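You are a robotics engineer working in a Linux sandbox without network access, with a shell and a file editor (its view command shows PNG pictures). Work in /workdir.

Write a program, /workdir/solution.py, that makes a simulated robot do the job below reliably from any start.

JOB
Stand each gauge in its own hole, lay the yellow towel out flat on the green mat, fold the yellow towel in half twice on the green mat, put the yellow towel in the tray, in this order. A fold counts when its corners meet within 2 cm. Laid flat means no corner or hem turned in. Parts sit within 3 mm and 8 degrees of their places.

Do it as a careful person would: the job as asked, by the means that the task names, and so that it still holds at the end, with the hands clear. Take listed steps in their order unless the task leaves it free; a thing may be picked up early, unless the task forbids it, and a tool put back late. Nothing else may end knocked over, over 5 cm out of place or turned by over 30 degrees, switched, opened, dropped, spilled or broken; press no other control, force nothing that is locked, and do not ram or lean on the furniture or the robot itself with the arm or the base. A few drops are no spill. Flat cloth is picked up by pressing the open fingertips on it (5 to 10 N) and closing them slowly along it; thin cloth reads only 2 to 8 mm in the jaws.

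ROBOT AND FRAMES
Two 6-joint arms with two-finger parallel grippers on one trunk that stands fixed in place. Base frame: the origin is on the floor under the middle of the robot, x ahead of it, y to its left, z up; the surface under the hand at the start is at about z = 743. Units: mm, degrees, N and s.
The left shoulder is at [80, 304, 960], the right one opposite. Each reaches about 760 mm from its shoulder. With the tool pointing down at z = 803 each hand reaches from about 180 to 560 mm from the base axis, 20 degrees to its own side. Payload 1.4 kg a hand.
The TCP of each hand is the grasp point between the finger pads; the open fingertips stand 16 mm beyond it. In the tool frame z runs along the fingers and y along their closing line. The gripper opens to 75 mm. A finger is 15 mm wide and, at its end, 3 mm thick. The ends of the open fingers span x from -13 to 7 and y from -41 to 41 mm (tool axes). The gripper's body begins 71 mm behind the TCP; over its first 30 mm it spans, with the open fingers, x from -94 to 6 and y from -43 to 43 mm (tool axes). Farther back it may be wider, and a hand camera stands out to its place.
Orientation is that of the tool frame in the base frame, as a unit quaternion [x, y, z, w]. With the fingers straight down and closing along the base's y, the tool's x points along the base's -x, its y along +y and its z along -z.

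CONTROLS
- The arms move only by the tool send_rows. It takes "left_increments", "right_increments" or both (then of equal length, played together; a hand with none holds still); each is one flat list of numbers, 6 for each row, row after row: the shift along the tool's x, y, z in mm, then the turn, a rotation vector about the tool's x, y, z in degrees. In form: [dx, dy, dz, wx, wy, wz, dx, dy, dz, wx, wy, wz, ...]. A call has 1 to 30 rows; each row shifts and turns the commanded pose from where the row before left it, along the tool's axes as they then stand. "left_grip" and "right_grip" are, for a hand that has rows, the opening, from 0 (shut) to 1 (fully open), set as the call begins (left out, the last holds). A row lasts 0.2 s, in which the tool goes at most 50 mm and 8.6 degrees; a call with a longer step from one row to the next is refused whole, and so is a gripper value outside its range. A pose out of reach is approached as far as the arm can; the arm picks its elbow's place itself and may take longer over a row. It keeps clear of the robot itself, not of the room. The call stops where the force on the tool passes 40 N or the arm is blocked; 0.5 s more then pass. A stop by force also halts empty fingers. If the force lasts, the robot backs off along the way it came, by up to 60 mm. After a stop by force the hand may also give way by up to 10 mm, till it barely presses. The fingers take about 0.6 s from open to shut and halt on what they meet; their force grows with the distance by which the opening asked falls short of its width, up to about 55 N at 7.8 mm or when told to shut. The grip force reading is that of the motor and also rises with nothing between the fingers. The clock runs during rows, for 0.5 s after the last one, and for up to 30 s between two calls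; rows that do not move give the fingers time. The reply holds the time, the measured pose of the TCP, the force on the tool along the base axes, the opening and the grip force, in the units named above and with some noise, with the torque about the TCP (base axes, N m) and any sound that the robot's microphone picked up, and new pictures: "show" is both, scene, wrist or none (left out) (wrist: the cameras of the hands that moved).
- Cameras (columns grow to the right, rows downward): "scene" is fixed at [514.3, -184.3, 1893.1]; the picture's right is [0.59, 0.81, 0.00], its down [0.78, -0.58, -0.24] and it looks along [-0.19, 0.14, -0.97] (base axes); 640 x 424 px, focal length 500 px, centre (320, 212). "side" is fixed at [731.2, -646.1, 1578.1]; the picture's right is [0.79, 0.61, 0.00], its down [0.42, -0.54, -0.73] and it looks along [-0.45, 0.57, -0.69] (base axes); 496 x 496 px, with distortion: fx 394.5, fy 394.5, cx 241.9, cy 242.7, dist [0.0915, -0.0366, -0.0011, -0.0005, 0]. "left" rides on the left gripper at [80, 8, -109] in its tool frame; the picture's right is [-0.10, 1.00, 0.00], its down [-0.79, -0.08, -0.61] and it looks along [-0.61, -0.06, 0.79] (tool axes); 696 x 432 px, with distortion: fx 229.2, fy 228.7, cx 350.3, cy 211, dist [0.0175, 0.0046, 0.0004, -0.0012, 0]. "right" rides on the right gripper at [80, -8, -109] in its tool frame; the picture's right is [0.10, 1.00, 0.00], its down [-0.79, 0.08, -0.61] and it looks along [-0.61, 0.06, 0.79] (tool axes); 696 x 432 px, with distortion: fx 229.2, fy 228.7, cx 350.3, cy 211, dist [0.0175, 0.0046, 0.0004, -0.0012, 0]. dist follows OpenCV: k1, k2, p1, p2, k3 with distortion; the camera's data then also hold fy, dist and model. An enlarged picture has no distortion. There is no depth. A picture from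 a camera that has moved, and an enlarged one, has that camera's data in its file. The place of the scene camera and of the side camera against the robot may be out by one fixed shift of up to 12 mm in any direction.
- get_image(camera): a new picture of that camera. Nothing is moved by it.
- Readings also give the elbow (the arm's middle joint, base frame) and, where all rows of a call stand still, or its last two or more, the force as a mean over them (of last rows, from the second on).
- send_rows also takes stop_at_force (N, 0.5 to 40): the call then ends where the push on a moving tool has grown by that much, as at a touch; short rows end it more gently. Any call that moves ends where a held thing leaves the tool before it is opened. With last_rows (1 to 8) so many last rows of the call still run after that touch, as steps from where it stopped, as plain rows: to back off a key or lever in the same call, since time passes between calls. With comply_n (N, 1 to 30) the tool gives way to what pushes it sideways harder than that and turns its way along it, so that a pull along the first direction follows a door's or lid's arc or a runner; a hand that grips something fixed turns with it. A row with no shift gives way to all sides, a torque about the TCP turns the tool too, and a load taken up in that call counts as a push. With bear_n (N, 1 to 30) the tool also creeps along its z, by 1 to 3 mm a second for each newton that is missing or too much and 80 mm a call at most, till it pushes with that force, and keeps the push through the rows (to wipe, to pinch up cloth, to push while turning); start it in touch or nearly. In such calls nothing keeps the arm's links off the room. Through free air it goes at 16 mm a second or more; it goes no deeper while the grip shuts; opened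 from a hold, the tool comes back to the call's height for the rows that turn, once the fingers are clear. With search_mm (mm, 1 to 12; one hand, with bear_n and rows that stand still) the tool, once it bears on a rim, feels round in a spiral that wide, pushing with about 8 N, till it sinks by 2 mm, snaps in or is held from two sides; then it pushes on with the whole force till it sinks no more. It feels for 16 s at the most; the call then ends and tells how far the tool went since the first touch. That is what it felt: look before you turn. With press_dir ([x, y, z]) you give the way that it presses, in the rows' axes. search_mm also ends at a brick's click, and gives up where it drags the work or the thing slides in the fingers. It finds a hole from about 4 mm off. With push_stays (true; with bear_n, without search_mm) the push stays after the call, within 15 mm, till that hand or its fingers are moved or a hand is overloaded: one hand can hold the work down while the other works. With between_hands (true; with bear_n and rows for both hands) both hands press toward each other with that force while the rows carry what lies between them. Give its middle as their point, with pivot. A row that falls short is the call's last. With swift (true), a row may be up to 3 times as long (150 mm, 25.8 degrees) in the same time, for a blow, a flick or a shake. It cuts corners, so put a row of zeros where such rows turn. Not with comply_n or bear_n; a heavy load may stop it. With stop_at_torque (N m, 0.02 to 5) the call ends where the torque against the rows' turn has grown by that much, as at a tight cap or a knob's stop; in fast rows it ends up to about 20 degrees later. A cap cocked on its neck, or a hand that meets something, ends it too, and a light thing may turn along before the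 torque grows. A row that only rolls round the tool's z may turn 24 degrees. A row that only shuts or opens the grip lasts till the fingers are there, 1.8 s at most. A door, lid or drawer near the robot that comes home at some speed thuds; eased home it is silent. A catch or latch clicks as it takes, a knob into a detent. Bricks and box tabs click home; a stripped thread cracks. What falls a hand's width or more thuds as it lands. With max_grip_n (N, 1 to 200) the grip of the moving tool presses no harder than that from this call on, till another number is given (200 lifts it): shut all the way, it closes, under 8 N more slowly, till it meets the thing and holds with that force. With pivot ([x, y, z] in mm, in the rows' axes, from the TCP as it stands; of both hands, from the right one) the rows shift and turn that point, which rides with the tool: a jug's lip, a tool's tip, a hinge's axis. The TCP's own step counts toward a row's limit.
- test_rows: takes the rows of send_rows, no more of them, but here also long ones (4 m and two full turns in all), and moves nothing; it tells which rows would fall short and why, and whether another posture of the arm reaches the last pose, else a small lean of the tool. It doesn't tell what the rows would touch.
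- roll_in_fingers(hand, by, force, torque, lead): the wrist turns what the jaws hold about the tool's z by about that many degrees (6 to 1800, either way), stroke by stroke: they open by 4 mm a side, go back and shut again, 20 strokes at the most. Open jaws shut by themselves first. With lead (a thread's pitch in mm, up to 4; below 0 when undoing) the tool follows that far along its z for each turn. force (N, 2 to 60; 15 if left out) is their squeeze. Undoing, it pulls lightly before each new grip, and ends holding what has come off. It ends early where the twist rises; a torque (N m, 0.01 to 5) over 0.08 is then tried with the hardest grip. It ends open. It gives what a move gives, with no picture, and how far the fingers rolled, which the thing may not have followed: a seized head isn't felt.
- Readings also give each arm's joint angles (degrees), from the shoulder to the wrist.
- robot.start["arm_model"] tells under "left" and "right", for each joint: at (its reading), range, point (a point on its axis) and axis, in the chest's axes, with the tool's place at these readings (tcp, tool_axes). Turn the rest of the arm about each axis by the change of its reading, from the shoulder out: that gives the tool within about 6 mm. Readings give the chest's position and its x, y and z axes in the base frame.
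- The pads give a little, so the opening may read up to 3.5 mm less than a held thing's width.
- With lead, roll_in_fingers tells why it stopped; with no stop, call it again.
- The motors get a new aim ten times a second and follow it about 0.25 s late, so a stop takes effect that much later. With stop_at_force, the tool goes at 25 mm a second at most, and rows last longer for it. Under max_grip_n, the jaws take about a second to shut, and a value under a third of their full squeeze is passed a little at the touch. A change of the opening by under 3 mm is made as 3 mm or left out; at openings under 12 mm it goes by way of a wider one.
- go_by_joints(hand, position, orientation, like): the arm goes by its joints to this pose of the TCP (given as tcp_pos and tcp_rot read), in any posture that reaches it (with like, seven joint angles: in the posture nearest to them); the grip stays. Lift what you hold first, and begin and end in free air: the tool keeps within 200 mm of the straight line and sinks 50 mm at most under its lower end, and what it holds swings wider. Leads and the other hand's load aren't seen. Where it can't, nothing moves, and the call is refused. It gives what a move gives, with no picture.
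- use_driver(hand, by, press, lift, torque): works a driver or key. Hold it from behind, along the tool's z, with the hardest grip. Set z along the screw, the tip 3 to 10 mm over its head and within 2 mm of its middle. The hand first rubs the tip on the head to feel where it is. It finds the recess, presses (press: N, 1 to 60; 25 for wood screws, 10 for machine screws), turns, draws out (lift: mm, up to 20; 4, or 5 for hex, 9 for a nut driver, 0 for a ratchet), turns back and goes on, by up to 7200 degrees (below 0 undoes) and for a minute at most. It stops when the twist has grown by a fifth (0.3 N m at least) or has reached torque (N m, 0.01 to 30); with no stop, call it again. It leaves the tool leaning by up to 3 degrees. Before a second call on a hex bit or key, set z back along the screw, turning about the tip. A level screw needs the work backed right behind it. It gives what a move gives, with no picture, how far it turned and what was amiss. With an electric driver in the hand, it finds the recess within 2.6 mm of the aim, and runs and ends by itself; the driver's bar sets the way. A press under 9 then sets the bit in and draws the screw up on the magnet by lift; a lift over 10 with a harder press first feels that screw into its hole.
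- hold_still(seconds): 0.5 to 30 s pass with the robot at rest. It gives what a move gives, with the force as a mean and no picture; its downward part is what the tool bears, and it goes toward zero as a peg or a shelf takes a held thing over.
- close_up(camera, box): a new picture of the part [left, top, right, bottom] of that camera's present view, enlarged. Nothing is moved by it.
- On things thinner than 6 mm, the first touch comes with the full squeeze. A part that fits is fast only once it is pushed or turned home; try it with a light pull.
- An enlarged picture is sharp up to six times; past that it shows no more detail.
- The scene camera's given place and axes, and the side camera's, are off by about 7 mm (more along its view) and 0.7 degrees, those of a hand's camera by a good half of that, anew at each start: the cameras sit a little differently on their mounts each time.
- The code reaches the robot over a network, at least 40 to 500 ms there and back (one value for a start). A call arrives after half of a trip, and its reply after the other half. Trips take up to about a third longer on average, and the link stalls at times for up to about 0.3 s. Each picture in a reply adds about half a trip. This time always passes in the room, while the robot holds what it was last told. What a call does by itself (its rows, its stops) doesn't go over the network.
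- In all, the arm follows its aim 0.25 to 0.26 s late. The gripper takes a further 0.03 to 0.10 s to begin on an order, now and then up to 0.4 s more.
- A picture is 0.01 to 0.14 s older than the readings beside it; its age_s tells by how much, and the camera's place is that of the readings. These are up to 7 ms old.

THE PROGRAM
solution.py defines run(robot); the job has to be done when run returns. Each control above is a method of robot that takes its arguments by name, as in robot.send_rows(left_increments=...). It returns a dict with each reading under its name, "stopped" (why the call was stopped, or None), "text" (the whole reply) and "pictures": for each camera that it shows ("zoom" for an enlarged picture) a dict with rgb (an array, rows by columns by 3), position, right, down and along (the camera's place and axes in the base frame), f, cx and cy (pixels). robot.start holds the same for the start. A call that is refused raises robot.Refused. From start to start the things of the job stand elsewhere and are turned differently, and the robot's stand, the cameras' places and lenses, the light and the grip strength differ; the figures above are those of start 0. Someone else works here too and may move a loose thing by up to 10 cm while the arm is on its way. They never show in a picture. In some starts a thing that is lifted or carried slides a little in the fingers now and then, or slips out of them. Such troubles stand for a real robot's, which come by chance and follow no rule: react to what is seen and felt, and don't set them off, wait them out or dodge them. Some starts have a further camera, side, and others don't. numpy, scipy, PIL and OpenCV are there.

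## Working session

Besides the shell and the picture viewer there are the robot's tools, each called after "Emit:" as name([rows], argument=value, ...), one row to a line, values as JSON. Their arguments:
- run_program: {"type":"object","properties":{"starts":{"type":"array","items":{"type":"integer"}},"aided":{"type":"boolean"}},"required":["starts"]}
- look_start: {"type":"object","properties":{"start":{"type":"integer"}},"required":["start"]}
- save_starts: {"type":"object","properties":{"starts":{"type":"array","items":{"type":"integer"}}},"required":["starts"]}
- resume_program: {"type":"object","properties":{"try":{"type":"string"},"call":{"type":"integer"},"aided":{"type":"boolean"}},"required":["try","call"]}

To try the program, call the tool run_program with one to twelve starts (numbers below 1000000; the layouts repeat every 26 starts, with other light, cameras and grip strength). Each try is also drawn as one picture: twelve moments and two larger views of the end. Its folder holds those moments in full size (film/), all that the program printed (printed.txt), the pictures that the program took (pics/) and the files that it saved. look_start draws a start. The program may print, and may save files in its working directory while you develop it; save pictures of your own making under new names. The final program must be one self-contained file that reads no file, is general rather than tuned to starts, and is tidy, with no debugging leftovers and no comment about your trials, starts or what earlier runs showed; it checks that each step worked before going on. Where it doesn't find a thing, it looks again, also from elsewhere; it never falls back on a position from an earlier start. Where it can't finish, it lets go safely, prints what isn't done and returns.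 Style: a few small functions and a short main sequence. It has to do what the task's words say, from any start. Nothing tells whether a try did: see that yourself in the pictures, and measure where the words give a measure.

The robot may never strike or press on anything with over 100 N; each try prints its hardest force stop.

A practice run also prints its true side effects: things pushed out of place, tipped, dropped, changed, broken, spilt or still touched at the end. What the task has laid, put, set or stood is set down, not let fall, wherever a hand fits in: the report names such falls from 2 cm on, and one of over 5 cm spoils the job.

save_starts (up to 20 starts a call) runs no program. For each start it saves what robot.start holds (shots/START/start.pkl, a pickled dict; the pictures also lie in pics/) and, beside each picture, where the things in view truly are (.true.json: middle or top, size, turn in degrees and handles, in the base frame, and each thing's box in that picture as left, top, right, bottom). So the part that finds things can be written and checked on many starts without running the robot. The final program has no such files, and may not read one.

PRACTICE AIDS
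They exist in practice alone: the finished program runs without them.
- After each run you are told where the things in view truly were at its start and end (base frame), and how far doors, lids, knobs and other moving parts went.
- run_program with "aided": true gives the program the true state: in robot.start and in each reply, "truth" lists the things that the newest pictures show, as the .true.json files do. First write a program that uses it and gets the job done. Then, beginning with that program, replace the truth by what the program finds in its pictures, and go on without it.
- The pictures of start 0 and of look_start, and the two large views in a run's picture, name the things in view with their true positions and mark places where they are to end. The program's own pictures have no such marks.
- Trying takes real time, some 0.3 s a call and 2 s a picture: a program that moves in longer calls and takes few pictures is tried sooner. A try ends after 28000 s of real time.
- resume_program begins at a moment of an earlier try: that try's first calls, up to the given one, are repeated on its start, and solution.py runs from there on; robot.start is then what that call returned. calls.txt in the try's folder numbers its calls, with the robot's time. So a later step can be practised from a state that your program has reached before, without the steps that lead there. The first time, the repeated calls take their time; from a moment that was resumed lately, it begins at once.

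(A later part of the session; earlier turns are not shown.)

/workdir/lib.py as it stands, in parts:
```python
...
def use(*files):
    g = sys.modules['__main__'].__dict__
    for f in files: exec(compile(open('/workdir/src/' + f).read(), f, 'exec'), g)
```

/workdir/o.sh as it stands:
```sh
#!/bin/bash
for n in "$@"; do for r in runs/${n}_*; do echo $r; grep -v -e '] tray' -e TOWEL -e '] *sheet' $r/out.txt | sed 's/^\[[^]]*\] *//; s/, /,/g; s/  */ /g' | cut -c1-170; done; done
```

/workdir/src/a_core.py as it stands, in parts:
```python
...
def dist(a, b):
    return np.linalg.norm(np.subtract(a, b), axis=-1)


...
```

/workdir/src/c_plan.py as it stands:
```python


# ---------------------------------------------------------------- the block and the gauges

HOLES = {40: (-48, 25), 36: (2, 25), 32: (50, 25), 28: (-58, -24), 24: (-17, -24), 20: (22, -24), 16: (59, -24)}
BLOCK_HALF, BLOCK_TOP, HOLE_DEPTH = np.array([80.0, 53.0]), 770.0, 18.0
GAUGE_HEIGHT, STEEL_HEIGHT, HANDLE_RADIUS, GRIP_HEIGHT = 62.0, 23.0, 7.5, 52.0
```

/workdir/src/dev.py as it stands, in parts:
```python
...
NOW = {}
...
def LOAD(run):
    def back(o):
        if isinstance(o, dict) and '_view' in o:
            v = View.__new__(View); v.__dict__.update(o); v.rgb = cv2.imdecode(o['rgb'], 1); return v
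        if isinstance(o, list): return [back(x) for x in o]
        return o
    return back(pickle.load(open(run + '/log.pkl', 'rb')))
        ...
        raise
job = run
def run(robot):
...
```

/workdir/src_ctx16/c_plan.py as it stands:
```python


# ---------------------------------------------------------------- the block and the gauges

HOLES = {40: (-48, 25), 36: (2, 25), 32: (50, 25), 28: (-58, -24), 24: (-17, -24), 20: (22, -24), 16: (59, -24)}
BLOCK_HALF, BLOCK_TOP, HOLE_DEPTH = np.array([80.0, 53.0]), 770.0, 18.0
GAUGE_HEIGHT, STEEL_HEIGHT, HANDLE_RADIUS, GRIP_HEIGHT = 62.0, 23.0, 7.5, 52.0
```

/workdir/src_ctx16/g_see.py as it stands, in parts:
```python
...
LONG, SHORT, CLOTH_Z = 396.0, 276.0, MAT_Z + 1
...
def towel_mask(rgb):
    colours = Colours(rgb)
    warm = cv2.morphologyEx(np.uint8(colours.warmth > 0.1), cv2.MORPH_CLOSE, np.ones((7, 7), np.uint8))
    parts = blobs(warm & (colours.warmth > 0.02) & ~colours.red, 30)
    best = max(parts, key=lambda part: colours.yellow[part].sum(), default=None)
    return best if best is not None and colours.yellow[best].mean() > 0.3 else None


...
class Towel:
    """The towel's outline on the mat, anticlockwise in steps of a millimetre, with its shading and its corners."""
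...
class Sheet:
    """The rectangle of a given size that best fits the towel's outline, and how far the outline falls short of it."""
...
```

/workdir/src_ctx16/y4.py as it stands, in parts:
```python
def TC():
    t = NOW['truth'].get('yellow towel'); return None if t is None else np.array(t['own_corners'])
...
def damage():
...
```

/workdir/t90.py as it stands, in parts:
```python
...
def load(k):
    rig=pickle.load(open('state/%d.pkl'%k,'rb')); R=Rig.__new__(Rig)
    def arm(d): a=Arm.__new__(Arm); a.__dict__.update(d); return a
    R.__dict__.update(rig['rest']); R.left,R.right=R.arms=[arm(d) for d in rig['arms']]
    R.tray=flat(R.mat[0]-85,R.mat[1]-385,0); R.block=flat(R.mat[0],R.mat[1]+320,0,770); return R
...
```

```bash
cd /workdir && for s in 17 20; do echo == $s; grep -vE "\] (gauge|block|  both| around|over) " runs/126_start$s/out.txt | sed 's/  */ /g; s/, /,/g' | cut -c1-200 | head -42; done
```

```text
== 17
[32 37s] SURVEY [16,20,24,28,32,36,40] loose [28,16,36,24,40,32,20] askew []
[32 37s] worth 8.65 9.54 tilt 35.0 1
[32 37s] GAUGE 16
[40 48s] width 13.8
[51 69s] RESULT 16 depth 18.63 true 18.0 looks 1
[53 72s] worth 9.79 9.79 tilt 30.0 1
[53 72s] GAUGE 32
[59 79s] width 14.1
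[70 98s] RESULT 32 depth 18.72 true 18.0 looks 1
[72 101s] worth 6.96 6.96 tilt 30.0 -1
[72 101s] GAUGE 20
[78 109s] width 13.8
[79 112s] GTROUBLE Failed stopped in row 5 (left hand): the held thing left the tool; the comman [('move_gauges',1219),('move_gauge',1175),('take_gauge',1078)]
[102 134s] fallen [0.7 0.8] [546.1 314.9 764.5] [ 1. 0.1 -0.3] [([547.0,311.0,750.0],94,89.0)]
[102 134s] SURVEY [16,20,24,28,32,36,40] loose [28,36,24,40,20] askew [20]
[102 134s] righting [-218.1 -194.3 -175. -150.9 -103.7 -55. -13.9 -164.1 -133.8 -112.3 -87. -57.4 -48.1 -77.3]
[102 134s] GTROUBLE Failed gauge 20 is out of reach [('move_gauges',1216),('plan_righting',1044)]
[122 156s] fallen [0.8 0.8] [548.2 315.3 765.1] [ 0.9 0.1 -0.4] [([547.0,311.0,750.0],94,89.0)]
[122 156s] SURVEY [16,20,24,28,32,36,40] loose [28,36,24,40,20] askew [20]
[122 156s] righting [-243.3 -228.9 -209.2 -165.5 -117.5 -48.7 -189.6 -169.9 -146.4 -100.9 -72.3 -81.5]
[122 156s] GTROUBLE Failed gauge 20 is out of reach [('move_gauges',1216),('plan_righting',1044)]
[142 178s] fallen [0.7 0.8] [547.3 314.9 763. ] [ 0.9 0.1 -0.3] [([547.0,311.0,750.0],94,89.0)]
[142 178s] SURVEY [16,20,24,28,32,36,40] loose [28,36,24,40,20] askew [20]
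[142 178s] righting [-222.8 -198.1 -178.3 -153.8 -105.9 -56.6 -18.4 -165.8 -135.4 -114.1 -89.1 -57.5 -56.6 -79.4]
[142 178s] GTROUBLE Failed gauge 20 is out of reach [('move_gauges',1216),('plan_righting',1044)]
[162 200s] fallen [0.8 0.8] [547.5 314.9 763.7] [ 0.9 0.1 -0.3] [([547.0,311.0,750.0],94,89.0)]
[162 200s] SURVEY [16,20,24,28,32,36,40] loose [28,36,24,40,20] askew [20]
[162 200s] righting [-224. -199.7 -180.1 -155.8 -108.1 -58.8 -16.5 -167.8 -137.5 -116. -91.1 -57.8 -57. -79.7]
[162 200s] GTROUBLE Failed gauge 20 is out of reach [('move_gauges',1216),('plan_righting',1044)]
[182 222s] fallen [0.8 0.8] [546.8 314.9 762.8] [ 0.9 0.1 -0.3] [([547.0,311.0,750.0],94,89.0)]
[182 222s] SURVEY [16,20,24,28,32,36,40] loose [28,36,24,40,20] askew [20]
[182 222s] righting [-222.6 -197.8 -178. -153.4 -105.5 -56.2 -18.4 -165.4 -134.9 -113.8 -88.8 -57.3 -63.5 -79.6]
[182 222s] GTROUBLE Failed gauge 20 is out of reach [('move_gauges',1216),('plan_righting',1044)]
[202 244s] fallen [0.7 0.7] [546.5 314.7 762.9] [ 1. 0.1 -0.3] [([547.0,311.0,750.0],94,89.0)]
[202 244s] SURVEY [16,20,24,28,32,36,40] loose [28,36,24,40,20] askew [20]
[202 244s] righting [-220. -195.3 -175.5 -151. -103.3 -54.1 -16.8 -163.4 -133. -111.4 -86.4 -57.5 -56.3 -79.2]
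[202 244s] GTROUBLE Failed gauge 20 is out of reach [('move_gauges',1216),('plan_righting',1044)]
[222 265s] fallen [0.8 0.8] [548.2 315. 762.3] [ 0.9 0.1 -0.3] [([547.0,311.0,750.0],94,89.0)]
[222 265s] SURVEY [16,20,24,28,32,36,40] loose [28,36,24,40,20] askew [20]
[222 265s] righting [-226.9 -201.7 -181.7 -156.9 -108.6 -59. -18.4 -168.2 -138.1 -117.3 -92.1 -62.9 -63.9 -80.6]
[222 265s] GTROUBLE Failed gauge 20 is out of reach [('move_gauges',1216),('plan_righting',1044)]
[242 287s] fallen [0.8 0.8] [548.1 314.9 762.7] [ 0.9 0.1 -0.3] [([547.0,311.0,750.0],94,89.0)]
== 20
[44 57s] DRAWN [23.8 1.5 0.4]
[58 78s] DRAWN [33.1 2.2 -0.2]
[72 97s] DRAWN [33.4 1.9 -0.3]
[72 97s] SURVEY [16,20,24,28,32,36,40] loose [32,20,36,16,40,28,24] askew []
[72 97s] worth -8.57 -8.57 tilt 58.0 -1
[72 97s] GAUGE 16
[78 113s] width 13.8
[80 119s] astray left [ 3.1 68.3 39.7 20.3 -3. -0.2] [ 0. 0.6 -2.8 1.9 -0.2 -0.2]
[81 119s] GTROUBLE Failed the block is no longer where it was seen [('move_gauges',1219),('move_gauge',1179)]
[87 132s] aside [ 0.5 0.6 -0.7] [-0. 0. 1.] ([519.0,112.0,774.0],3)
[99 139s] SURVEY [16,20,24,28,32,36,40] loose [20,32,36,16,40,28,24] askew []
[99 139s] worth -8.82 -8.82 tilt 58.0 -1
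[99 139s] GAUGE 16
[109 160s] width 13.8
[111 165s] astray left [ 3.1 68.2 39.8 20.3 -3. -0.2] [ 0.1 0.9 -3.4 1.3 0.1 0. ]
[112 165s] GTROUBLE Failed the block is no longer where it was seen [('move_gauges',1219),('move_gauge',1179)]
[118 178s] aside [ 1.9 -0.2 -0.8] [-0. 0. 1.] ([520.0,112.0,774.0],5)
[130 185s] SURVEY [16,20,24,28,32,36,40] loose [32,20,36,16,40,28,24] askew []
[130 185s] worth -8.83 -8.83 tilt 58.0 -1
[130 185s] GAUGE 16
[140 205s] width 13.8
[143 210s] GTROUBLE Failed the block is no longer where it was seen [('move_gauges',1219),('move_gauge',1179)]
[148 222s] aside [ 0.2 1.3 -1. ] [ 0. -0. 1.] ([519.0,113.0,774.0],0)
[160 229s] SURVEY [16,20,24,28,32,36,40] loose [32,20,36,16,40,28,24] askew []
[160 229s] worth -8.78 -8.78 tilt 58.0 -1
[160 229s] GAUGE 16
[166 245s] width 13.8
[168 250s] astray left [ 3.1 68.1 40. 20.2 -3. -0.2] [-0.1 1. -3.2 1. 0.1 0.1]
[169 250s] GTROUBLE Failed the block is no longer where it was seen [('move_gauges',1219),('move_gauge',1179)]
[175 264s] aside [ 1.6 -1.4 -0.8] [ 0. -0. 1.] ([522.0,112.0,774.0],0)
[187 271s] SURVEY [16,20,24,28,32,36,40] loose [32,20,36,16,40,28,24] askew []
[187 271s] worth -8.49 -8.49 tilt 58.0 -1
[187 271s] GAUGE 16
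[199 293s] width 13.8
[201 298s] astray left [ 3.1 68.1 40. 20.2 -3. -0.2] [-0.1 0.3 -2.6 0. 0. -0.1]
[202 298s] GTROUBLE Failed the block is no longer where it was seen [('move_gauges',1219),('move_gauge',1179)]
[208 312s] aside [ 2.2 0.8 -0.5] [ 0. -0. 1.] ([520.0,113.0,774.0],5)
[220 319s] SURVEY [16,20,24,28,32,36,40] loose [32,20,36,16,40,28,24] askew []
[220 319s] worth -9.14 -9.14 tilt 58.0 -1
[220 319s] GAUGE 16
[232 342s] width 13.8
[235 347s] GTROUBLE Failed the block is no longer where it was seen [('move_gauges',1219),('move_gauge',1179)]
```

```bash
cd /workdir && for s in 13 16 15; do echo == $s; grep -E "\] (TOWEL [0-9]| sheet|PAIR|ONE| LAY|TURN|AGAIN)" runs/126_start$s/out.txt | sed 's/  */ /g; s/, /,/g; s/blunt.*off/off/; s/true in.*//' | awk '{ if ($3=="TOWEL") printf "\n%s open %s |", $2, $4; else { $1="";$2=""; printf "%s |", $0 } }' | cut -c1-190 | head -18; echo; done
```

```text
== 13

324s] open 0.28 |  PAIR 1.99 ['c3:15','c0:50'] -1 corners wrong [0,0] |  LAY 294.03 272.96 -1 -47.09 |
381s] open 0.78 |  PAIR 5.19 ['c2:14','c3:15'] -1 corners wrong [0,1] |  LAY 243.7 348.45 -1 -40.08 |
440s] open 0.88 |  PAIR 6.76 ['c1:13','c0:14'] 1 corners wrong [0,0] |  LAY 211.22 369.0 1 -40.08 |
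491s] open 0.87 |  PAIR 6.96 ['c2:15','c3:6'] -1 corners wrong [0,0] |  LAY 217.42 369.0 -1 -40.08 |
541s] open 0.91 |  sheet [455 -44] 89 short [ 6 2 23 32] off -35 1 |  PAIR 11.81 ['c1:22','c2:12'] -1 corners wrong [0,1] |  LAY 325.49 249.0 -1 -62.82 |
594s] open 0.91 |  sheet [449 -42] 0 short [ 4 14 19 32] off -40 1 |  PAIR 3.97 ['c1:22','c2:11'] -1 corners wrong [0,0] |  LAY 303.4 258.9 -1 -51.78 |
638s] open 0.91 |  sheet [453 -33] 0 short [ 0 14 22 29] off -35 4 |  PAIR 6.08 ['c1:20','c2:10'] -1 corners wrong [0,0] |  LAY 303.02 259.47 -1 -51.59 |
683s] open 0.91 |  sheet [455 -30] 0 short [ 1 12 21 33] off -40 6 |  PAIR 1.14 ['c0:17','c1:18'] -1 corners wrong [0,1] |  LAY 232.52 365.22 -1 -40.08 |
741s] open 0.86 |  PAIR 6.4 ['c1:14','c2:13'] -1 corners wrong [-1,0] |  LAY 307.63 252.55 -1 -53.89 |
795s] open 0.89 |  PAIR 3.11 ['c0:11','c3:9'] 1 corners wrong [0,0] |  LAY 334.12 249.0 1 -67.14 |
844s] open 0.93 |  sheet [445 -65] 2 short [ 4 21 18 32] off -27 1 |  TURN ['c0:13','c3:10'] ([19,29,8,37],[0,0,0,0]) |  LAY 350.17 249.0 -1 -75.16 |
898s] open 0.97 |  sheet [442 -69] 0 short [16 4 20 5] off -16 1 |
1014s] open 0.98 |  sheet [446 -73] 0 short [6 3 9 6] off -11 0 |
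1044s] open 0.98 |  sheet [446 -73] 0 short [6 3 8 6] off -10 0 |  TURN ['c1:10','c2:12'] ([0,7,1,2],[3,1,6,5]) |  LAY 360.17 249.0 -1 -80.16 |
1099s] open 0.99 |  sheet [450 -74] 0 short [ 0 5 6 24] off -16 3 |
1203s] open 1.0 |  sheet [450 -74] 0 short [2 5 6 8] off -5 3 |
1263s] open 0.51 |

== 16

293s] open 0.26 |  PAIR 2.62 ['c3:14','c1:14'] 1 corners wrong [0,0] |  LAY 456.87 203.0 1 -92.04 |
352s] open 0.56 |  PAIR 5.44 ['c2:13','c1:14'] -1 corners wrong [0,0] |  LAY 319.48 249.0 -1 -110.22 |
393s] open 0.39 |  PAIR 4.43 ['c2:11','c1:13'] -1 corners wrong [0,0] |  LAY 333.62 249.0 -1 -117.28 |
436s] open 0.4 |  PAIR 4.44 ['c2:9','c1:14'] -1 corners wrong [0,0] |  LAY 351.62 249.0 -1 -126.29 |
481s] open 0.39 |  PAIR 5.34 ['c2:10','c1:8'] -1 corners wrong [0,0] |  LAY 350.91 249.0 -1 -125.93 |
524s] open 0.41 |  PAIR 3.86 ['c2:12','c1:10'] -1 corners wrong [0,0] |  LAY 333.65 249.0 -1 -117.3 |
566s] open 0.43 |  PAIR 3.41 ['c2:13','c1:9'] -1 corners wrong [0,0] |  LAY 334.46 249.0 -1 -117.71 |
608s] open 0.43 |  PAIR 0.67 ['c3:8','c1:29'] 1 corners wrong [0,0] |  LAY 372.09 246.6 1 -134.43 |
658s] open 0.51 |  PAIR 6.65 ['c2:13','c0:13'] -1 corners wrong [0,0] |  LAY 443.47 203.0 -1 -98.74 |
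712s] open 0.57 |  PAIR 6.7 ['c2:12','c1:13'] 1 corners wrong [0,0] |  LAY 358.66 249.0 1 -129.8 |
760s] open 0.51 |  PAIR 1.48 ['c2:26','c1:11'] 1 corners wrong [0,0] |  LAY 349.61 249.0 1 -125.28 |
805s] open 0.48 |  PAIR 2.5 ['c0:14','c1:10'] -1 corners wrong [-1,0] |  LAY 200.62 369.0 -1 -90.48 |
860s] open 0.94 |  sheet [477 -88] -87 short [29 26 0 17] off -34 1 |  PAIR 0.41 ['c3:11','c0:19'] -1 corners wrong [0,1] |  LAY 341.56 249.0 -1 -121.26 |
912s] open 0.9 |  PAIR 3.64 ['c2:8','c1:16'] 1 corners wrong [0,0] |  LAY 345.27 249.0 1 -123.11 |
956s] open 0.92 |  sheet [ 460 -129] 0 short [ 3 29 14 10] off -22 1 |  TURN ['c2:4','c1:8'] ([5,35,7,20],[5,0,0,0]) |  LAY 369.67 249.0 -1 -135.31 |
1008s] open 0.98 |  sheet [ 441 -146] -2 short [23 2 10 11] off -19 3 |
1108s] open 1.0 |  sheet [ 438 -146] -1 short [8 2 2 1] off -6 3 |

== 15

292s] open 0.28 |  ONE ['c0:67'] |
329s] open 0.35 |  PAIR -1.85 ['c2:16','c3:52'] 1 corners wrong [0,0] |  LAY 195 369.0 1 -90.04 |
378s] open 0.66 |  PAIR 1.49 ['c1:42','c3:52'] 1 corners wrong [0,0] |  LAY 389.25 226.87 1 -125.42 |
426s] open 0.5 |  PAIR 9.86 ['c0:13','c2:14'] -1 corners wrong [0,0] |  LAY 454.29 203.0 -1 -92.9 |
481s] open 0.6 |  PAIR 2.1 ['c0:8','c1:14'] 1 corners wrong [0,0] |  LAY 228.86 369.0 1 -90.04 |
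530s] open 0.99 |  sheet [ 475 -116] -84 short [ 6 1 25 1] off -19 2 |  PAIR 7.34 ['c0:14','c3:8'] -1 corners wrong [0,1] |  LAY 353.69 249.0 -1 -126.89 |
578s] open 0.99 |  sheet [ 449 -130] -1 short [ 8 3 23 2] off -17 2 |  TURN ['c1:17','c2:13'] ([0,28,0,9],[11,19,7,10]) |  LAY 342.77 249.0 -1 -121.43 |
628s] open 0.98 |  sheet [ 444 -105] -2 short [12 9 3 17] off -12 1 |
704s] open 0.99 |  sheet [ 449 -103] -3 short [ 4 14 6 10] off -10 2 |  TURN ['c0:13','c3:11'] ([1,7,1,12],[0,0,0,0]) |  LAY 359.47 249.0 -1 -129.78 |
754s] open 1.0 |  sheet [ 463 -144] -2 short [12 5 12 0] off -11 2 |
855s] open 1.01 |  sheet [ 475 -150] -3 short [3 4 3 3] off -2 2 |
911s] open 0.51 |
948s] open 0.28 |  ONE ['c3:199'] |
981s] open 0.23 |  PAIR 0.22 ['c1:8','c2:103'] -1 corners wrong [0,0] |  LAY 346.88 249.0 -1 -123.48 |
1036s] open 0.34 |  PAIR 3.04 ['c0:104','c3:56'] 1 corners wrong [0,0] |  LAY 369.84 249.0 1 -134.97 |
1083s] open 0.51 |  ONE ['c0:88'] |
1124s] open 0.38 |
```

```bash
cd /workdir && cat s7.py; python3 s7.py 126 "[(16,i) for i in range(1,13)]+[(13,i) for i in range(1,11)]+[(15,5),(15,6)]"
```

```text
import lib,sys,glob,numpy as np,cv2
lib.use('a_core.py','b_calib.py','c_plan.py','d_see.py','e_gauges.py','g_see.py','h_hold.py','i_fold.py','dev.py','y0.py','y4.py')
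run=sys.argv[1]; ims=[]; S=int(sys.argv[3]) if len(sys.argv)>3 else 380
for s,k in eval(sys.argv[2]):
    L=[e for e in LOAD('runs/%s_start%d'%(run,s)) if e[0]=='towel']; v=L[k][2][0]; C=np.array(L[k][3]['yellow towel']['own_corners'])
    c=(C.min(0)+C.max(0))[:2]/2; h=250
    im=v.from_above(v.rgb,c,h,744,2*h/S)
    im=np.ascontiguousarray(im.transpose(1,0,2)[::-1,::-1,::-1])
    for i,p in enumerate(C):
        q=(int(S-(p[1]-c[1]+h)*S/2/h),int(S-(p[0]-c[0]+h)*S/2/h)); cv2.circle(im,q,2,(255,0,0),-1); cv2.putText(im,'%d z%d'%(i,p[2]-744),(q[0]-20,q[1]-6),0,0.4,(255,255,255))
    cv2.putText(im,'%d:%d'%(s,k),(5,15),0,0.5,(0,0,255),2); ims.append(im)
n=4
while len(ims)%n: ims.append(ims[0]*0)
cv2.imwrite('v/a.png',np.vstack([np.hstack(ims[i:i+n]) for i in range(0,len(ims),n)]))Traceback (most recent call last):
  File "/workdir/s7.py", line 2, in <module>
    lib.use('a_core.py','b_calib.py','c_plan.py','d_see.py','e_gauges.py','g_see.py','h_hold.py','i_fold.py','dev.py','y0.py','y4.py')
    ~~~~~~~^^^^^^^^^^^^^^^^^^^^^^^^^^^^^^^^^^^^^^^^^^^^^^^^^^^^^^^^^^^^^^^^^^^^^^^^^^^^^^^^^^^^^^^^^^^^^^^^^^^^^^^^^^^^^^^^^^^^^^^^^^^
  File "/workdir/lib.py", line 4, in use
    for f in files: exec(compile(open('/workdir/src/' + f).read(), f, 'exec'), g)
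                    ~~~~^^^^^^^^^^^^^^^^^^^^^^^^^^^^^^^^^^^^^^^^^^^^^^^^^^^^^^^^^
  File "dev.py", line 49, in <module>
NameError: name 'run' is not defined
```

```bash
cd /workdir && sed -i "s/'i_fold.py','dev.py'/'i_fold.py','j_main.py','dev.py'/" s7.py s8.py; sed -i "s/^job = run$/job = globals().get('run')/" src/dev.py; python3 s7.py 126 "[(16,i) for i in (1,2,3,5,7,8,9,10,11,12,13,14)]+[(13,i) for i in (1,2,5,6)]" 340; grep -A6 "DONE fold 1" runs/126_start15/out.txt | cut -c1-200;  grep -B5 "DONE fold 1" runs/126_start15/out.txt | cut -c1-200; grep TROUBLE runs/126_start15/out.txt
```

```text
[468 911s] DONE fold 1
[469 911s] tray scene 0.62 [ 470. -486.] 0.0 err [ 0. -1.]
[469 911s] SCOOP seen 29.33 length 365.41
[469 911s]  easiest right [30] 6
[473 923s]   glide [-1.   1.2  0. ] [0. 0. 0.] -0.49
[475 926s]  shut [2.9] [2.6]
[476 926s]  clamped max 382 [[-3, 3, 0], [3, -3, 8], [-8, -377, 32], [-3, -375, 40]] [440 -19] 2.6
[457 875s]  shut [43.9, 43.7] [2.6, 2.6]
[460 886s]  on mat {'10': (13, [7, -9, 8]), '32': (8, [0, 6, -6])} [2.4, 2.4]
[468 911s] TOWEL 0.51 0.5 [[436, -17, 744], [444, -22, 752], [549, -384, 779], [547, -382, 774]] [12, 377, 5, 382]
[468 911s] FOLDED (138.0, 396.0) [-0.6  2.3 -9.8 -3.5] 15
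[468 911s]  truly max 385 [[-3, 3, 0], [3, -3, 8], [3, -377, 30], [4, -380, 35]] [440 -19] 
[468 911s] DONE fold 1
```

View /workdir/v/a.png

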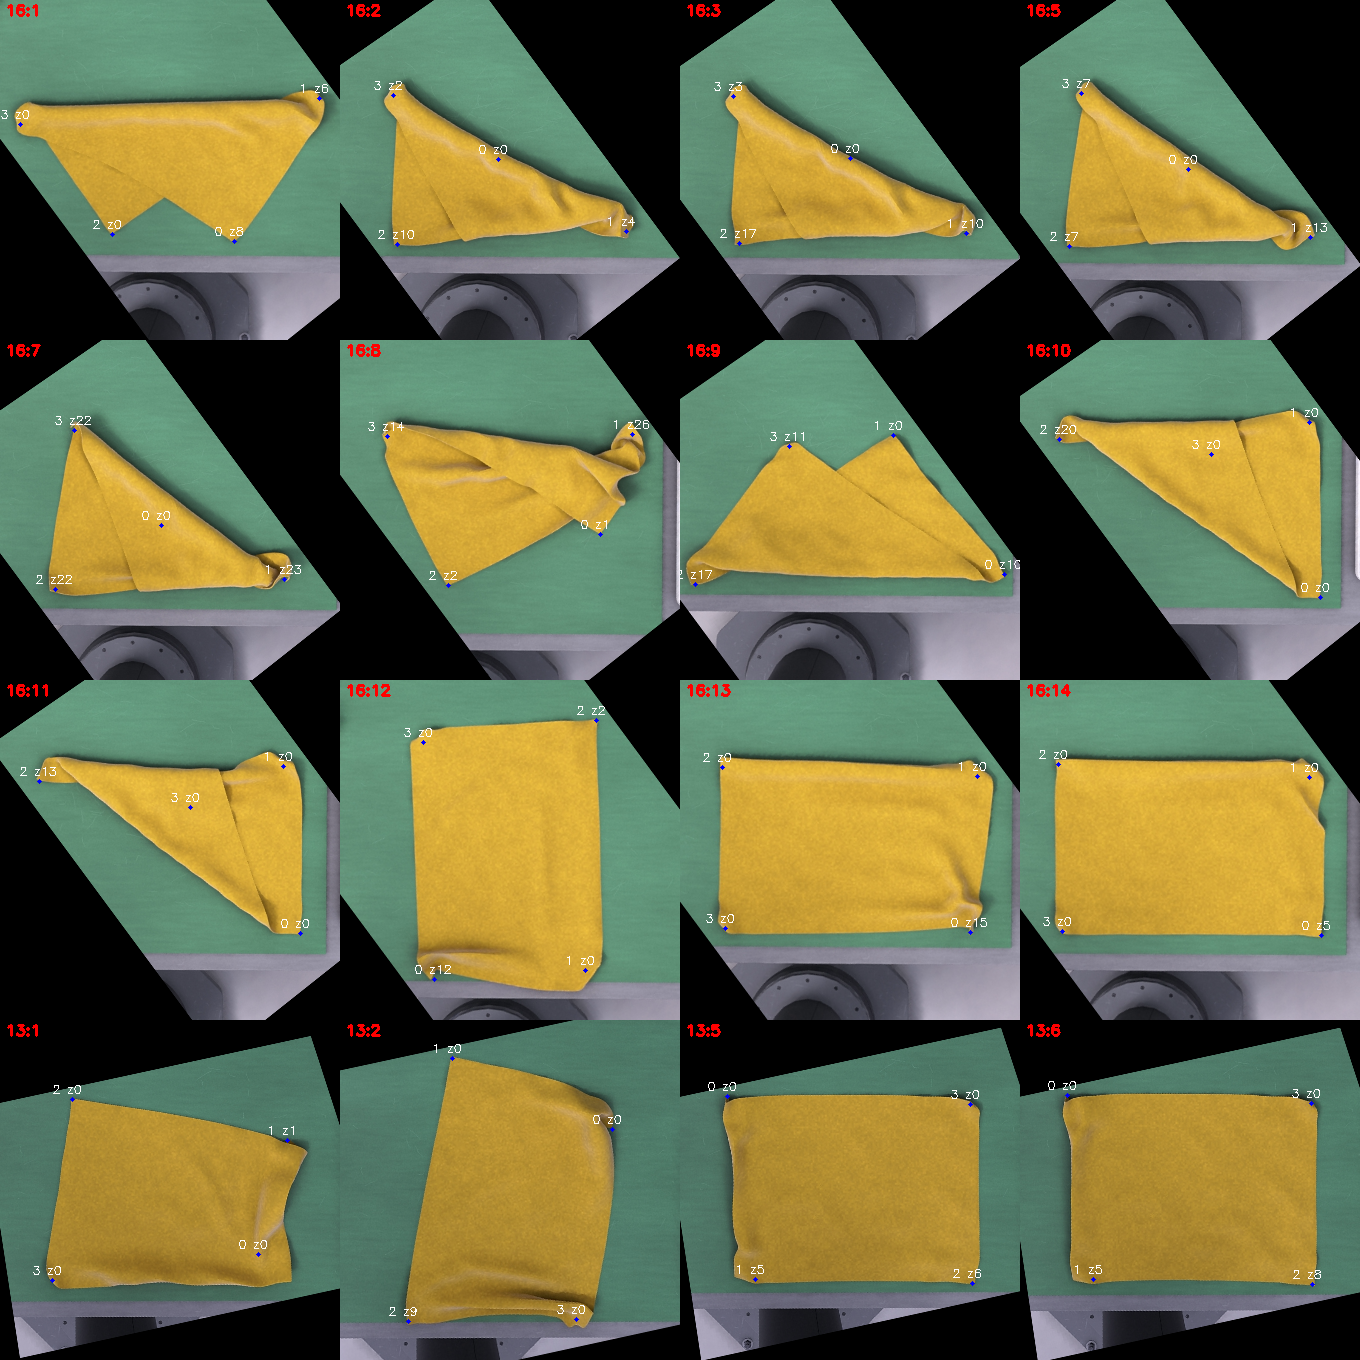

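```bash
cd /workdir && grep -A16 "DONE fold 1" runs/126_start15/out.txt | tail -10 | cut -c1-200; for s in 14 18 21; do echo == $s; grep -E "\] (TOWEL [0-9]| sheet|PAIR|ONE|TURN|AGAIN|STRAI| width| wiped|TROUBLE)" runs/126_start$s/out.txt | sed -n '/TOWEL/,$p' | sed 's/  */ /g; s/, /,/g; s/blunt.*off/off/; s/true in/ti/; s/STRAIGHTEN \(.\) .*tilt \([0-9]*\) .*\(c.:[0-9]*\).*/S\1 t\2 \3/; s/width \([0-9.]*\) .*/w\1/; s/corners wrong//; s/wiped//; s/TROUBLE Failed stopped in row/!/; s/; the comm.*//' | awk '{ if ($3=="TOWEL") printf "\n%s open %s |", $2, $4; else { $1="";$2=""; printf "%s|", $0 } }' | sed 's/  */ /g' | cut -c1-400 | head -18; echo; done
```

```text
[476 926s]  easiest right [50, 0] 6
[478 931s]  corner [ 12.2 -22.8] 14.24 true [[-9, 45], [-16, 51]]
[478 931s]  easiest right [50, 0] 6
[480 938s]  laid max 55 [[-2, 2, 0], [2, -2, 8], [8, -38, 15], [2, -46, 25]] [453 -60] 2.6
[485 948s] TOWEL 0.28 0.29 [[450, -58, 744], [457, -62, 752], [473, -95, 756], [471, -103, 762]] [11, 36, 10, 52]
[485 948s] FOLDED (138.0, 198.0) [ 4.   3.3 18.1 18.6] 16
[485 948s]  truly max 52 [[-2, 2, 0], [2, -2, 8], [8, -39, 12], [4, -46, 18]] [453 -60] 
[485 948s] ONE ['c3:199']
[493 963s]  shut [43.7] [2.4]
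[501 981s] TOWEL 0.23 0.23 [[423, -135, 751], [406, -147, 744], [376, -183, 745], [387, -166, 782]] [21, 46, 42, 56]
== 14

372s] open 0.3 | PAIR 3.99 ['c3:15','c2:16'] 1 [1,0]|
428s] open 0.78 | PAIR 6.45 ['c1:15','c2:11'] -1 [-1,0]|
483s] open 0.89 | PAIR 6.63 ['c0:12','c3:14'] 1 [0,0]|
532s] open 0.93 | sheet [422 -84] 0 short [ 5 14 8 6] off -24 1 ti [ 4 20 8 5] z [0 0 2 0]| TURN ['c0:10','c3:18'] ([3,1,3,20],[2,0,0,0])|
586s] open 0.96 | sheet [449 -76] -1 short [13 5 24 17] off -17 3 ti [23 9 22 16] z [11 5 17 0]| S0 t3 c3:10| w1.1| ([18,13,4,10],[0,17,5,2])| S1 t15 c2:2| w0.0| ([18,13,4,10],[0,17,5,2])| S2 t25 c1:12| w1.9| ([23,2,1,5],[0,2,4,2])| S3 t3 c0:16| w0.0| ([4,1,1,6],[0,2,4,2])|
679s] open 0.97 | sheet [448 -74] -2 short [3 4 9 5] off -10 2 ti [4 7 9 3] z [2 4 2 0]| S2 t25 c1:9| w0.0| ([4,1,1,6],[0,2,4,2])|
704s] open 0.97 | sheet [448 -74] -2 short [3 4 9 5] off -10 2 ti [4 7 9 3] z [2 4 2 0]| TURN ['c1:9','c2:11'] ([4,1,1,6],[0,2,4,2])|
758s] open 0.95 | sheet [454 -80] 2 short [ 6 28 7 7] off -19 3 ti [ 5 63 5 5] z [0 3 8 7]| S0 t3 c2:9| w0.0| ([1,6,2,59],[8,7,0,3])| S1 t20 c3:38| w0.0| ([1,6,2,79],[8,7,0,0])| S2 t25 c0:6| w1.5| ([2,3,3,77],[11,1,0,0])| S3 t3 c1:10| w0.0| ([2,3,3,77],[11,0,0,0])|
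842s] open 0.94 | sheet [457 -77] 1 short [ 7 52 10 4] off -43 1 ti [ 6 85 7 2] z [ 0 0 11 0]| PAIR 11.48 ['c1:14','c2:14'] -1 [0,0]|
885s] open 0.98 | sheet [430 -82] 0 short [ 0 23 5 10] off -19 4 ti [ 3 47 4 10] z [4 1 5 0]| TURN ['c0:15','c3:22'] ([0,9,0,43],[5,0,4,1])|
938s] open 0.96 | sheet [449 -77] 0 short [14 5 16 23] off -17 3 ti [23 6 18 33] z [13 0 10 0]| S0 t3 c3:7| w1.1| ([32,4,2,15],[0,10,0,0])| S1 t20 c2:4| w0.0| ([5,5,1,15],[0,10,0,0])| S2 t20 c1:1| w1.5| ([9,2,2,9],[0,0,0,0])| S3 t3 c0:18| w0.0| ([3,2,3,9],[0,0,0,0])|
1039s] open 0.99 | sheet [455 -83] 0 short [11 -1 5 8] off -8 3 ti [8 0 5 6] z [0 0 0 0]| S0 t3 c3:6| w0.0| ([2,1,3,13],[0,0,0,0])| S3 t3 c0:11| w0.0| ([1,1,3,13],[0,0,0,0])|
1084s] open 0.99 | sheet [454 -83] 0 short [17 -1 5 7] off -13 3 ti [15 0 5 6] z [0 0 0 0]| PAIR 11.53 ['c1:12','c2:11'] 1 [0,0]|
1131s] open 0.99 | sheet [422 -78] 0 short [14 2 11 5] off -13 4 ti [13 4 12 4] z [0 0 0 0]| TURN ['c1:8','c2:13'] ([0,10,1,6],[0,0,0,0])|
1184s] open 0.96 | sheet [449 -64] 4 short [-1 14 5 26] off -21 4 ti [ 6 18 5 33] z [11 6 1 26]|

== 18

344s] open 0.22 | PAIR 2.02 ['c3:14','c1:54'] -1 [0,0]|
404s] open 0.65 | PAIR 10.66 ['c2:14','c1:14'] 1 [0,0]|
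455s] open 0.99 | sheet [446 -83] 1 short [8 9 6 6] off -5 3 ti [8 9 7 6] z [1 0 8 0]| TURN ['c2:12','c1:9'] ([4,5,5,2],[1,0,8,0])|
511s] open 0.96 | sheet [454 -75] 2 short [16 8 14 10] off -11 1 ti [23 8 17 17] z [10 0 10 5]| S0 t3 c1:9| w1.2| ([3,13,16,5],[0,3,5,10])| S1 t20 c0:7| w0.0| ([3,13,16,5],[0,3,5,10])| S2 t20 c3:3| w1.4| ([2,7,18,3],[0,3,5,5])| S3 t3 c2:9| w0.0| ([2,7,16,3],[0,3,0,5])|
612s] open 0.97 | sheet [453 -75] 1 short [ 4 6 9 12] off -10 4 ti [ 4 7 10 14] z [3 0 5 0]| S2 t20 c3:6| w1.4| ([1,4,18,0],[0,3,0,4])| S3 t3 c2:12| w0.0| ([1,5,8,0],[0,3,0,4])|
668s] open 0.98 | sheet [454 -74] 1 short [4 6 6 5] off -7 4 ti [3 7 6 6] z [3 0 4 0]| TURN ['c3:12','c0:11'] ([1,5,8,0],[0,3,0,4])|
724s] open 0.97 | sheet [452 -79] -1 short [10 8 4 18] off -15 0 ti [ 9 8 4 24] z [ 0 0 0 12]| S0 t3 c0:7| w0.6| ([1,10,1,15],[0,0,0,12])| S1 t15 c1:10| w0.0| ([1,10,1,15],[0,0,0,12])| S2 t25 c2:6| w0.0| ([1,10,1,15],[0,0,0,12])| S3 t3 c3:4| w1.7| ([2,5,1,10],[0,0,0,0])|
828s] open 0.99 | sheet [450 -78] -1 short [ 5 7 4 10] off -8 3 ti [ 4 6 5 16] z [0 0 0 0]| S3 t3 c3:3| w1.7| ([4,1,3,27],[0,0,0,0])|
859s] open 0.99 | sheet [444 -76] 0 short [ 6 5 5 10] off -16 9 ti [ 6 5 5 27] z [0 0 0 0]| TURN ['c2:13','c1:14'] ([4,1,3,27],[0,0,0,0])| ! 12 (left hand): the arm was blocked|
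923s] open 0.92 | sheet [440 -75] 0 short [ 8 9 7 28] off -31 0 ti [ 8 10 8 46] z [ 0 0 10 0]| PAIR 6.71 ['c3:10','c0:13'] -1 [0,0]| ! 5 (left hand): the held thing left the tool|
975s] open 0.53 | PAIR 3.54 ['c2:12','c0:14'] 1 [0,0]|
1024s] open 0.45 | PAIR 1.15 ['c3:14','c0:12'] -1 [0,0]| ! 6 (left hand): the held thing left the tool|
1080s] open 0.44 | PAIR 1.76 ['c3:8','c0:17'] -1 [0,0]| ! 8 (left hand): the held thing left the tool| ! 18 (right hand): the arm was blocked|
1140s] open 0.37 | PAIR 2.35 ['c3:3','c0:16'] -1 [0,0]| ! 6 (left hand): the held thing left the tool| ! 18 (right hand): the arm was blocked|
1199s] open 0.36 |

== 21

271s] open 0.26 | PAIR 3.51 ['c3:6','c1:13'] 1 [1,0]|
332s] open 0.51 | PAIR 3.96 ['c2:16','c1:4'] -1 [-1,0]|
380s] open 0.5 | PAIR 2.7 ['c3:9','c1:16'] 1 [0,0]|
426s] open 0.52 | PAIR 7.17 ['c3:5','c2:17'] -1 [0,0]|
473s] open 0.94 | sheet [458 -41] 89 short [58 0 0 6] off -42 2 ti [76 4 2 6] z [11 7 11 8]| PAIR 11.48 ['c0:9','c3:11'] -1 [0,1]|
520s] open 0.89 | PAIR 6.52 ['c1:5','c2:12'] 1 [0,0]|
563s] open 0.99 | sheet [427 -69] 0 short [ 3 8 16 3] off -13 0 ti [ 2 10 33 4] z [ 0 12 13 9]| TURN ['c1:10','c2:8'] ([4,28,3,1],[9,13,12,0])|
613s] open 0.95 | sheet [460 -76] -1 short [12 13 7 12] off -18 0 ti [10 14 7 19] z [7 0 0 0]| S0 t3 c2:14| w1.8| ([5,27,5,6],[0,0,11,0])| S1 t20 c3:21| w1.8| ([5,19,6,1],[0,0,9,0])| S2 t30 c0:5| w0.0| ([7,22,3,0],[0,0,9,0])| S3 t3 c1:13| w0.0| ([7,23,3,0],[0,0,9,0])|
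697s] open 0.97 | sheet [460 -80] -2 short [ 7 4 7 17] off -12 1 ti [ 7 6 8 25] z [9 0 0 0]| TURN ['c0:10','c3:12'] ([7,23,3,0],[0,0,9,0])| AGAIN [1.0]|
759s] open 0.91 | sheet [444 -69] 4 short [15 8 17 40] off -31 1 ti [26 9 25 55] z [12 0 9 19]| PAIR 6.71 ['c1:9','c2:11'] 1 [0,0]|
803s] open 0.94 | sheet [421 -85] 0 short [13 14 10 12] off -26 1 ti [20 16 26 7] z [12 4 9 0]| TURN ['c1:12','c2:7'] ([11,26,9,14],[0,9,4,12])|
852s] open 0.97 | sheet [443 -85] 1 short [ 2 16 7 21] off -17 2 ti [ 1 21 10 30] z [ 0 0 12 0]| S0 t3 c2:6| w0.0| ([1,27,1,19],[12,0,0,0])| S1 t15 c3:4| w1.8| ([1,26,1,17],[12,0,0,0])| S2 t20 c0:1| w1.8| ([0,27,0,13],[11,0,0,0])| S3 t3 c1:5| w0.3| ([0,28,0,13],[11,0,0,0])|
948s] open 0.98 | sheet [449 -82] 1 short [ 1 16 3 21] off -15 2 ti [ 0 20 6 30] z [ 0 0 11 0]| PAIR 8.85 ['c1:8','c2:14'] -1 [0,0]|
990s] open 1.0 | sheet [426 -78] -1 short [3 5 4 8] off -7 3 ti [ 1 6 6 10] z [0 0 4 0]| S0 t3 c2:8| w0.0| ([2,9,2,0],[4,0,0,0])| S1 t10 c3:3| w2.1| ([1,5,0,6],[3,0,0,0])| S2 t20 c0:4| w0.0| ([6,8,1,5],[0,0,0,0])| S3 t3 c1:1| w0.0| ([5,2,1,4],[0,0,0,0])|
1063s] open 1.0 | sheet [431 -86] 0 short [ 4 10 12 2] off -9 2 ti [ 3 14 12 0] z [0 0 0 0]| TURN ['c0:8','c3:6'] ([5,2,1,4],[0,0,0,0])|
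1112s] open 0.86 |
```

```bash
cd /workdir && cat > u1.py <<'EOF'
import lib,sys,glob,pickle,numpy as np,cv2,os
lib.use('a_core.py','b_calib.py','c_plan.py','d_see.py','e_gauges.py','g_see.py','h_hold.py','i_fold.py','j_main.py','dev.py','y0.py','y4.py')
from multiprocessing import Pool
def one(run):
    res=[]
    try: L=[e for e in LOAD(run) if e[0]=='towel']
    except Exception as e: return res
    for k,e in enumerate(L):
        t=e[3].get('yellow towel')
        if not t or t['lies_open']<0.9: continue
        v=e[2][0]; m=towel_mask(v.rgb)
        if m is None: continue
        tw=Towel('scene',v,m); sh=Sheet(tw,(SHORT,LONG))
        if tw.open<0.94 or sh.short.max()>16: continue
        NOW['truth']=e[3]; d,z=damage(); C=TC()
        o=[dist(C[:,:2],c).argmin() for c in sh.corners]
        res.append(dict(run=run,k=k,t=e[1],open=tw.open,lies=t['lies_open'],short=sh.short,blunt=sh.blunt,off=sh.off,dam=np.array(d)[o],z=np.array(z)[o],own=o,C=C[o],rim=tw.rim,middle=sh.middle,yaw=sh.yaw,corners=sh.corners,outward=sh.outward,view=dict(v.__dict__)))
    return res
if __name__=='__main__':
    runs=[r for r in sorted(glob.glob('runs/*')) if int(r[5:8])>=95 and os.path.exists(r+'/log.pkl')]
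    with Pool(6) as p: R=sum(p.map(one,runs),[])
    pickle.dump(R,open('flats.pkl','wb')); print(len(runs),len(R))
EOF
nproc; time python3 u1.py
```

```text
2
84 136
real	0m8.258s
user	0m14.315s
sys	0m0.987s
```

```bash
cd /workdir && cat > u2.py <<'EOF'
import lib,pickle,numpy as np,cv2
lib.use('a_core.py','b_calib.py','c_plan.py','d_see.py','e_gauges.py','g_see.py','h_hold.py','i_fold.py','j_main.py','dev.py','y0.py','y4.py')
R=pickle.load(open('flats.pkl','rb'))
R.sort(key=lambda r:r['dam'].max())
for r in R:
    if r['short'].max()<11.5: print(r['run'][5:].replace('_start',':'),r['t'].split()[1],'%.3f'%r['open'],'%.2f'%r['lies'],'sh',r['short'].round().astype(int),'bl',r['blunt'].round().astype(int),'off',int(r['off'].min()),'dam',r['dam'],'z',r['z'])
EOF
python3 u2.py | sed 's/\[ */[/g; s/  */ /g'
```

```text
114:18 456s 1.008 1.00 sh [1 6 5 4] bl [4 5 6 9] off -3 dam [2 1 0 0] z [0 0 0 0]
124:8 655s 1.007 1.00 sh [0 2 6 3] bl [3 5 3 4] off -4 dam [2 2 2 2] z [7 0 0 2]
125:12 502s 0.999 1.00 sh [5 4 2 3] bl [4 4 4 4] off -4 dam [2 2 1 1] z [6 0 4 0]
125:8 277s 0.997 0.99 sh [2 4 5 6] bl [2 5 3 7] off -4 dam [2 2 1 2] z [4 0 6 0]
126:24 375s 0.996 0.99 sh [1 4 5 2] bl [1 3 6 6] off -5 dam [2 2 2 2] z [3 -3 3 7]
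125:7 522s 1.012 1.00 sh [5 4 2 1] bl [7 3 1 5] off -3 dam [1 0 1 3] z [0 6 4 11]
126:13 1203s 0.996 0.99 sh [3 6 6 8] bl [5 3 3 5] off -5 dam [1 3 0 3] z [0 0 5 0]
126:15 855s 1.005 1.00 sh [4 4 4 4] bl [4 4 4 4] off -2 dam [3 1 2 0] z [11 6 5 6]
126:24 635s 1.009 1.00 sh [2 5 7 3] bl [3 4 8 4] off -4 dam [2 3 1 1] z [5 0 0 7]
113:5 144s 0.993 0.98 sh [6 5 7 5] bl [3 9 5 7] off -5 dam [0 1 4 1] z [0 0 3 0]
114:19 173s 1.001 1.00 sh [6 6 4 4] bl [7 8 8 5] off -4 dam [0 3 4 0] z [0 0 8 0]
114:24 289s 1.008 1.00 sh [7 5 4 1] bl [4 8 4 7] off -4 dam [1 0 3 4] z [0 0 3 0]
116:5 144s 0.993 0.98 sh [6 5 7 5] bl [3 9 5 7] off -5 dam [0 1 4 1] z [0 0 3 0]
117:5 144s 0.993 0.98 sh [6 5 7 5] bl [3 9 5 7] off -5 dam [0 1 4 1] z [0 0 3 0]
120:20 311s 1.000 1.00 sh [1 7 7 5] bl [7 4 8 2] off -6 dam [0 2 4 1] z [9 0 15 0]
124:9 736s 0.985 0.99 sh [6 5 8 -1] bl [5 5 4 2] off -7 dam [4 1 4 3] z [0 3 15 0]
125:3 653s 0.999 1.00 sh [6 3 6 0] bl [5 5 4 4] off -5 dam [4 3 0 1] z [0 1 4 7]
119:20 278s 1.000 1.00 sh [1 7 7 6] bl [7 3 10 2] off -6 dam [0 2 5 1] z [9 0 21 0]
120:20 283s 1.000 1.00 sh [1 7 7 6] bl [7 4 10 2] off -6 dam [0 2 5 1] z [9 0 21 0]
124:5 331s 0.981 0.97 sh [1 8 11 10] bl [6 3 12 5] off -8 dam [3 3 5 5] z [9 2 12 0]
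124:6 459s 0.996 0.99 sh [4 4 6 4] bl [3 4 11 4] off -4 dam [1 1 5 1] z [7 5 11 0]
125:6 456s 1.006 0.99 sh [7 3 4 5] bl [7 6 4 6] off -4 dam [3 0 5 2] z [8 0 8 13]
126:18 455s 0.989 0.99 sh [8 10 7 6] bl [3 14 5 11] off -6 dam [4 5 5 2] z [1 0 8 0]
126:19 630s 0.992 0.99 sh [5 4 3 6] bl [0 3 2 7] off -5 dam [2 0 1 5] z [4 0 0 5]
114:13 189s 0.991 0.99 sh [2 9 6 8] bl [5 7 4 12] off -7 dam [1 4 1 6] z [5 0 0 0]
114:15 707s 1.004 0.99 sh [6 5 9 4] bl [7 4 10 5] off -6 dam [3 0 6 0] z [0 9 13 0]
120:20 339s 0.999 1.00 sh [1 7 11 6] bl [6 4 15 1] off -8 dam [0 2 6 2] z [9 0 7 0]
124:10 496s 0.987 0.99 sh [2 3 7 9] bl [5 8 4 6] off -7 dam [5 1 0 6] z [12 3 0 0]
124:11 477s 0.980 0.99 sh [5 1 5 10] bl [1 0 2 6] off -6 dam [1 0 2 6] z [2 1 0 15]
124:11 536s 0.979 0.98 sh [5 0 5 11] bl [2 0 2 4] off -7 dam [1 0 2 6] z [2 1 0 12]
124:2 654s 0.982 0.97 sh [4 8 7 8] bl [11 4 10 6] off -6 dam [3 4 4 6] z [9 0 13 4]
125:12 133s 0.977 0.97 sh [5 4 8 8] bl [5 1 4 13] off -5 dam [6 0 1 3] z [12 5 6 0]
126:14 679s 0.973 0.97 sh [4 4 10 5] bl [1 3 5 6] off -10 dam [6 1 1 4] z [2 4 2 0]
126:14 704s 0.973 0.97 sh [3 4 10 5] bl [0 3 4 5] off -10 dam [6 1 1 4] z [2 4 2 0]
126:16 1108s 1.002 0.99 sh [8 2 3 1] bl [5 2 2 2] off -6 dam [5 6 1 0] z [7 0 0 5]
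114:20 88s 0.999 1.00 sh [6 2 7 10] bl [3 2 4 14] off -6 dam [3 2 4 7] z [-2 -4 1 0]
114:24 122s 0.964 0.96 sh [10 8 9 11] bl [2 6 10 7] off -15 dam [5 5 7 7] z [10 0 0 6]
126:13 1044s 0.976 0.98 sh [6 4 9 6] bl [1 4 1 3] off -10 dam [2 1 7 0] z [5 6 1 3]
126:23 596s 0.988 0.99 sh [3 2 8 3] bl [2 4 2 3] off -7 dam [7 3 2 0] z [6 4 7 0]
114:14 450s 1.002 1.00 sh [3 6 8 9] bl [4 7 5 7] off -7 dam [4 2 1 8] z [3 0 4 0]
125:1 193s 1.002 0.99 sh [4 5 0 7] bl [6 7 0 9] off -6 dam [4 2 3 8] z [-3 -3 0 0]
126:13 1014s 0.975 0.98 sh [6 4 10 6] bl [1 4 1 3] off -11 dam [2 1 8 1] z [5 6 0 3]
126:18 668s 0.982 1.00 sh [4 7 6 6] bl [2 3 2 6] off -7 dam [5 1 0 8] z [3 0 4 0]
126:22 683s 0.993 1.00 sh [3 7 8 8] bl [3 4 9 3] off -6 dam [2 8 4 3] z [2 1 12 5]
124:6 754s 1.001 1.00 sh [10 5 7 3] bl [9 4 14 5] off -6 dam [9 1 6 1] z [4 9 10 0]
124:8 467s 0.999 1.00 sh [8 3 3 9] bl [8 7 1 4] off -6 dam [9 1 1 7] z [10 0 0 0]
125:1 230s 0.981 0.99 sh [3 11 2 11] bl [3 8 6 8] off -9 dam [3 9 2 8] z [0 0 3 0]
125:2 355s 1.009 1.00 sh [7 4 9 -1] bl [6 6 10 3] off -5 dam [3 0 9 1] z [5 13 12 8]
126:14 1039s 0.987 0.97 sh [11 -2 6 8] bl [8 3 3 7] off -8 dam [9 3 2 3] z [0 0 0 0]
126:21 990s 0.998 1.00 sh [3 5 5 9] bl [3 5 3 12] off -7 dam [2 0 2 9] z [0 0 4 0]
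103:8 165s 1.002 0.99 sh [3 9 5 8] bl [5 10 4 5] off -7 dam [0 10 0 2] z [0 0 5 0]
105:8 165s 1.002 0.99 sh [3 9 5 8] bl [5 10 4 5] off -7 dam [0 10 0 2] z [0 0 5 0]
106:8 165s 1.002 0.99 sh [3 9 5 8] bl [5 10 4 5] off -7 dam [0 10 0 2] z [0 0 5 0]
107:8 165s 1.002 0.99 sh [3 9 5 8] bl [5 10 4 5] off -7 dam [0 10 0 2] z [0 0 5 0]
108:8 165s 1.002 0.99 sh [3 9 5 8] bl [5 11 4 5] off -7 dam [0 10 0 2] z [0 0 5 0]
109:8 165s 1.002 0.99 sh [3 9 5 8] bl [5 11 4 5] off -7 dam [0 10 0 2] z [0 0 5 0]
110:8 165s 1.002 0.99 sh [3 9 5 8] bl [5 10 4 5] off -7 dam [0 10 0 2] z [0 0 5 0]
115:8 165s 1.002 0.99 sh [3 9 5 8] bl [5 11 4 5] off -7 dam [0 10 0 2] z [0 0 5 0]
125:1 264s 1.001 1.00 sh [6 9 2 8] bl [5 7 3 18] off -5 dam [0 4 0 10] z [0 0 0 0]
126:18 828s 0.989 0.99 sh [5 7 5 10] bl [2 2 4 13] off -8 dam [2 5 1 10] z [0 0 0 0]
124:11 588s 0.991 0.99 sh [1 2 4 11] bl [5 1 2 14] off -7 dam [2 2 5 12] z [11 0 0 17]
124:12 134s 0.980 0.98 sh [6 5 5 7] bl [4 0 1 17] off -7 dam [4 2 2 12] z [0 0 3 2]
125:1 356s 0.993 1.00 sh [7 11 1 10] bl [7 7 4 15] off -9 dam [0 10 0 17] z [1 0 0 0]
124:5 144s 0.987 0.99 sh [6 10 9 10] bl [3 12 6 14] off -8 dam [3 7 5 18] z [0 0 5 0]
125:1 515s 0.982 0.98 sh [6 6 3 3] bl [3 4 0 1] off -6 dam [1 3 1 27] z [6 0 3 3]
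126:18 859s 0.987 0.99 sh [7 6 5 11] bl [2 2 4 7] off -16 dam [4 1 3 27] z [0 0 0 0]
114:14 641s 1.168 1.00 sh [5 6 -83 -38] bl [5 9 2 2] off -16 dam [1 3 0 36] z [1 0 9 0]
```

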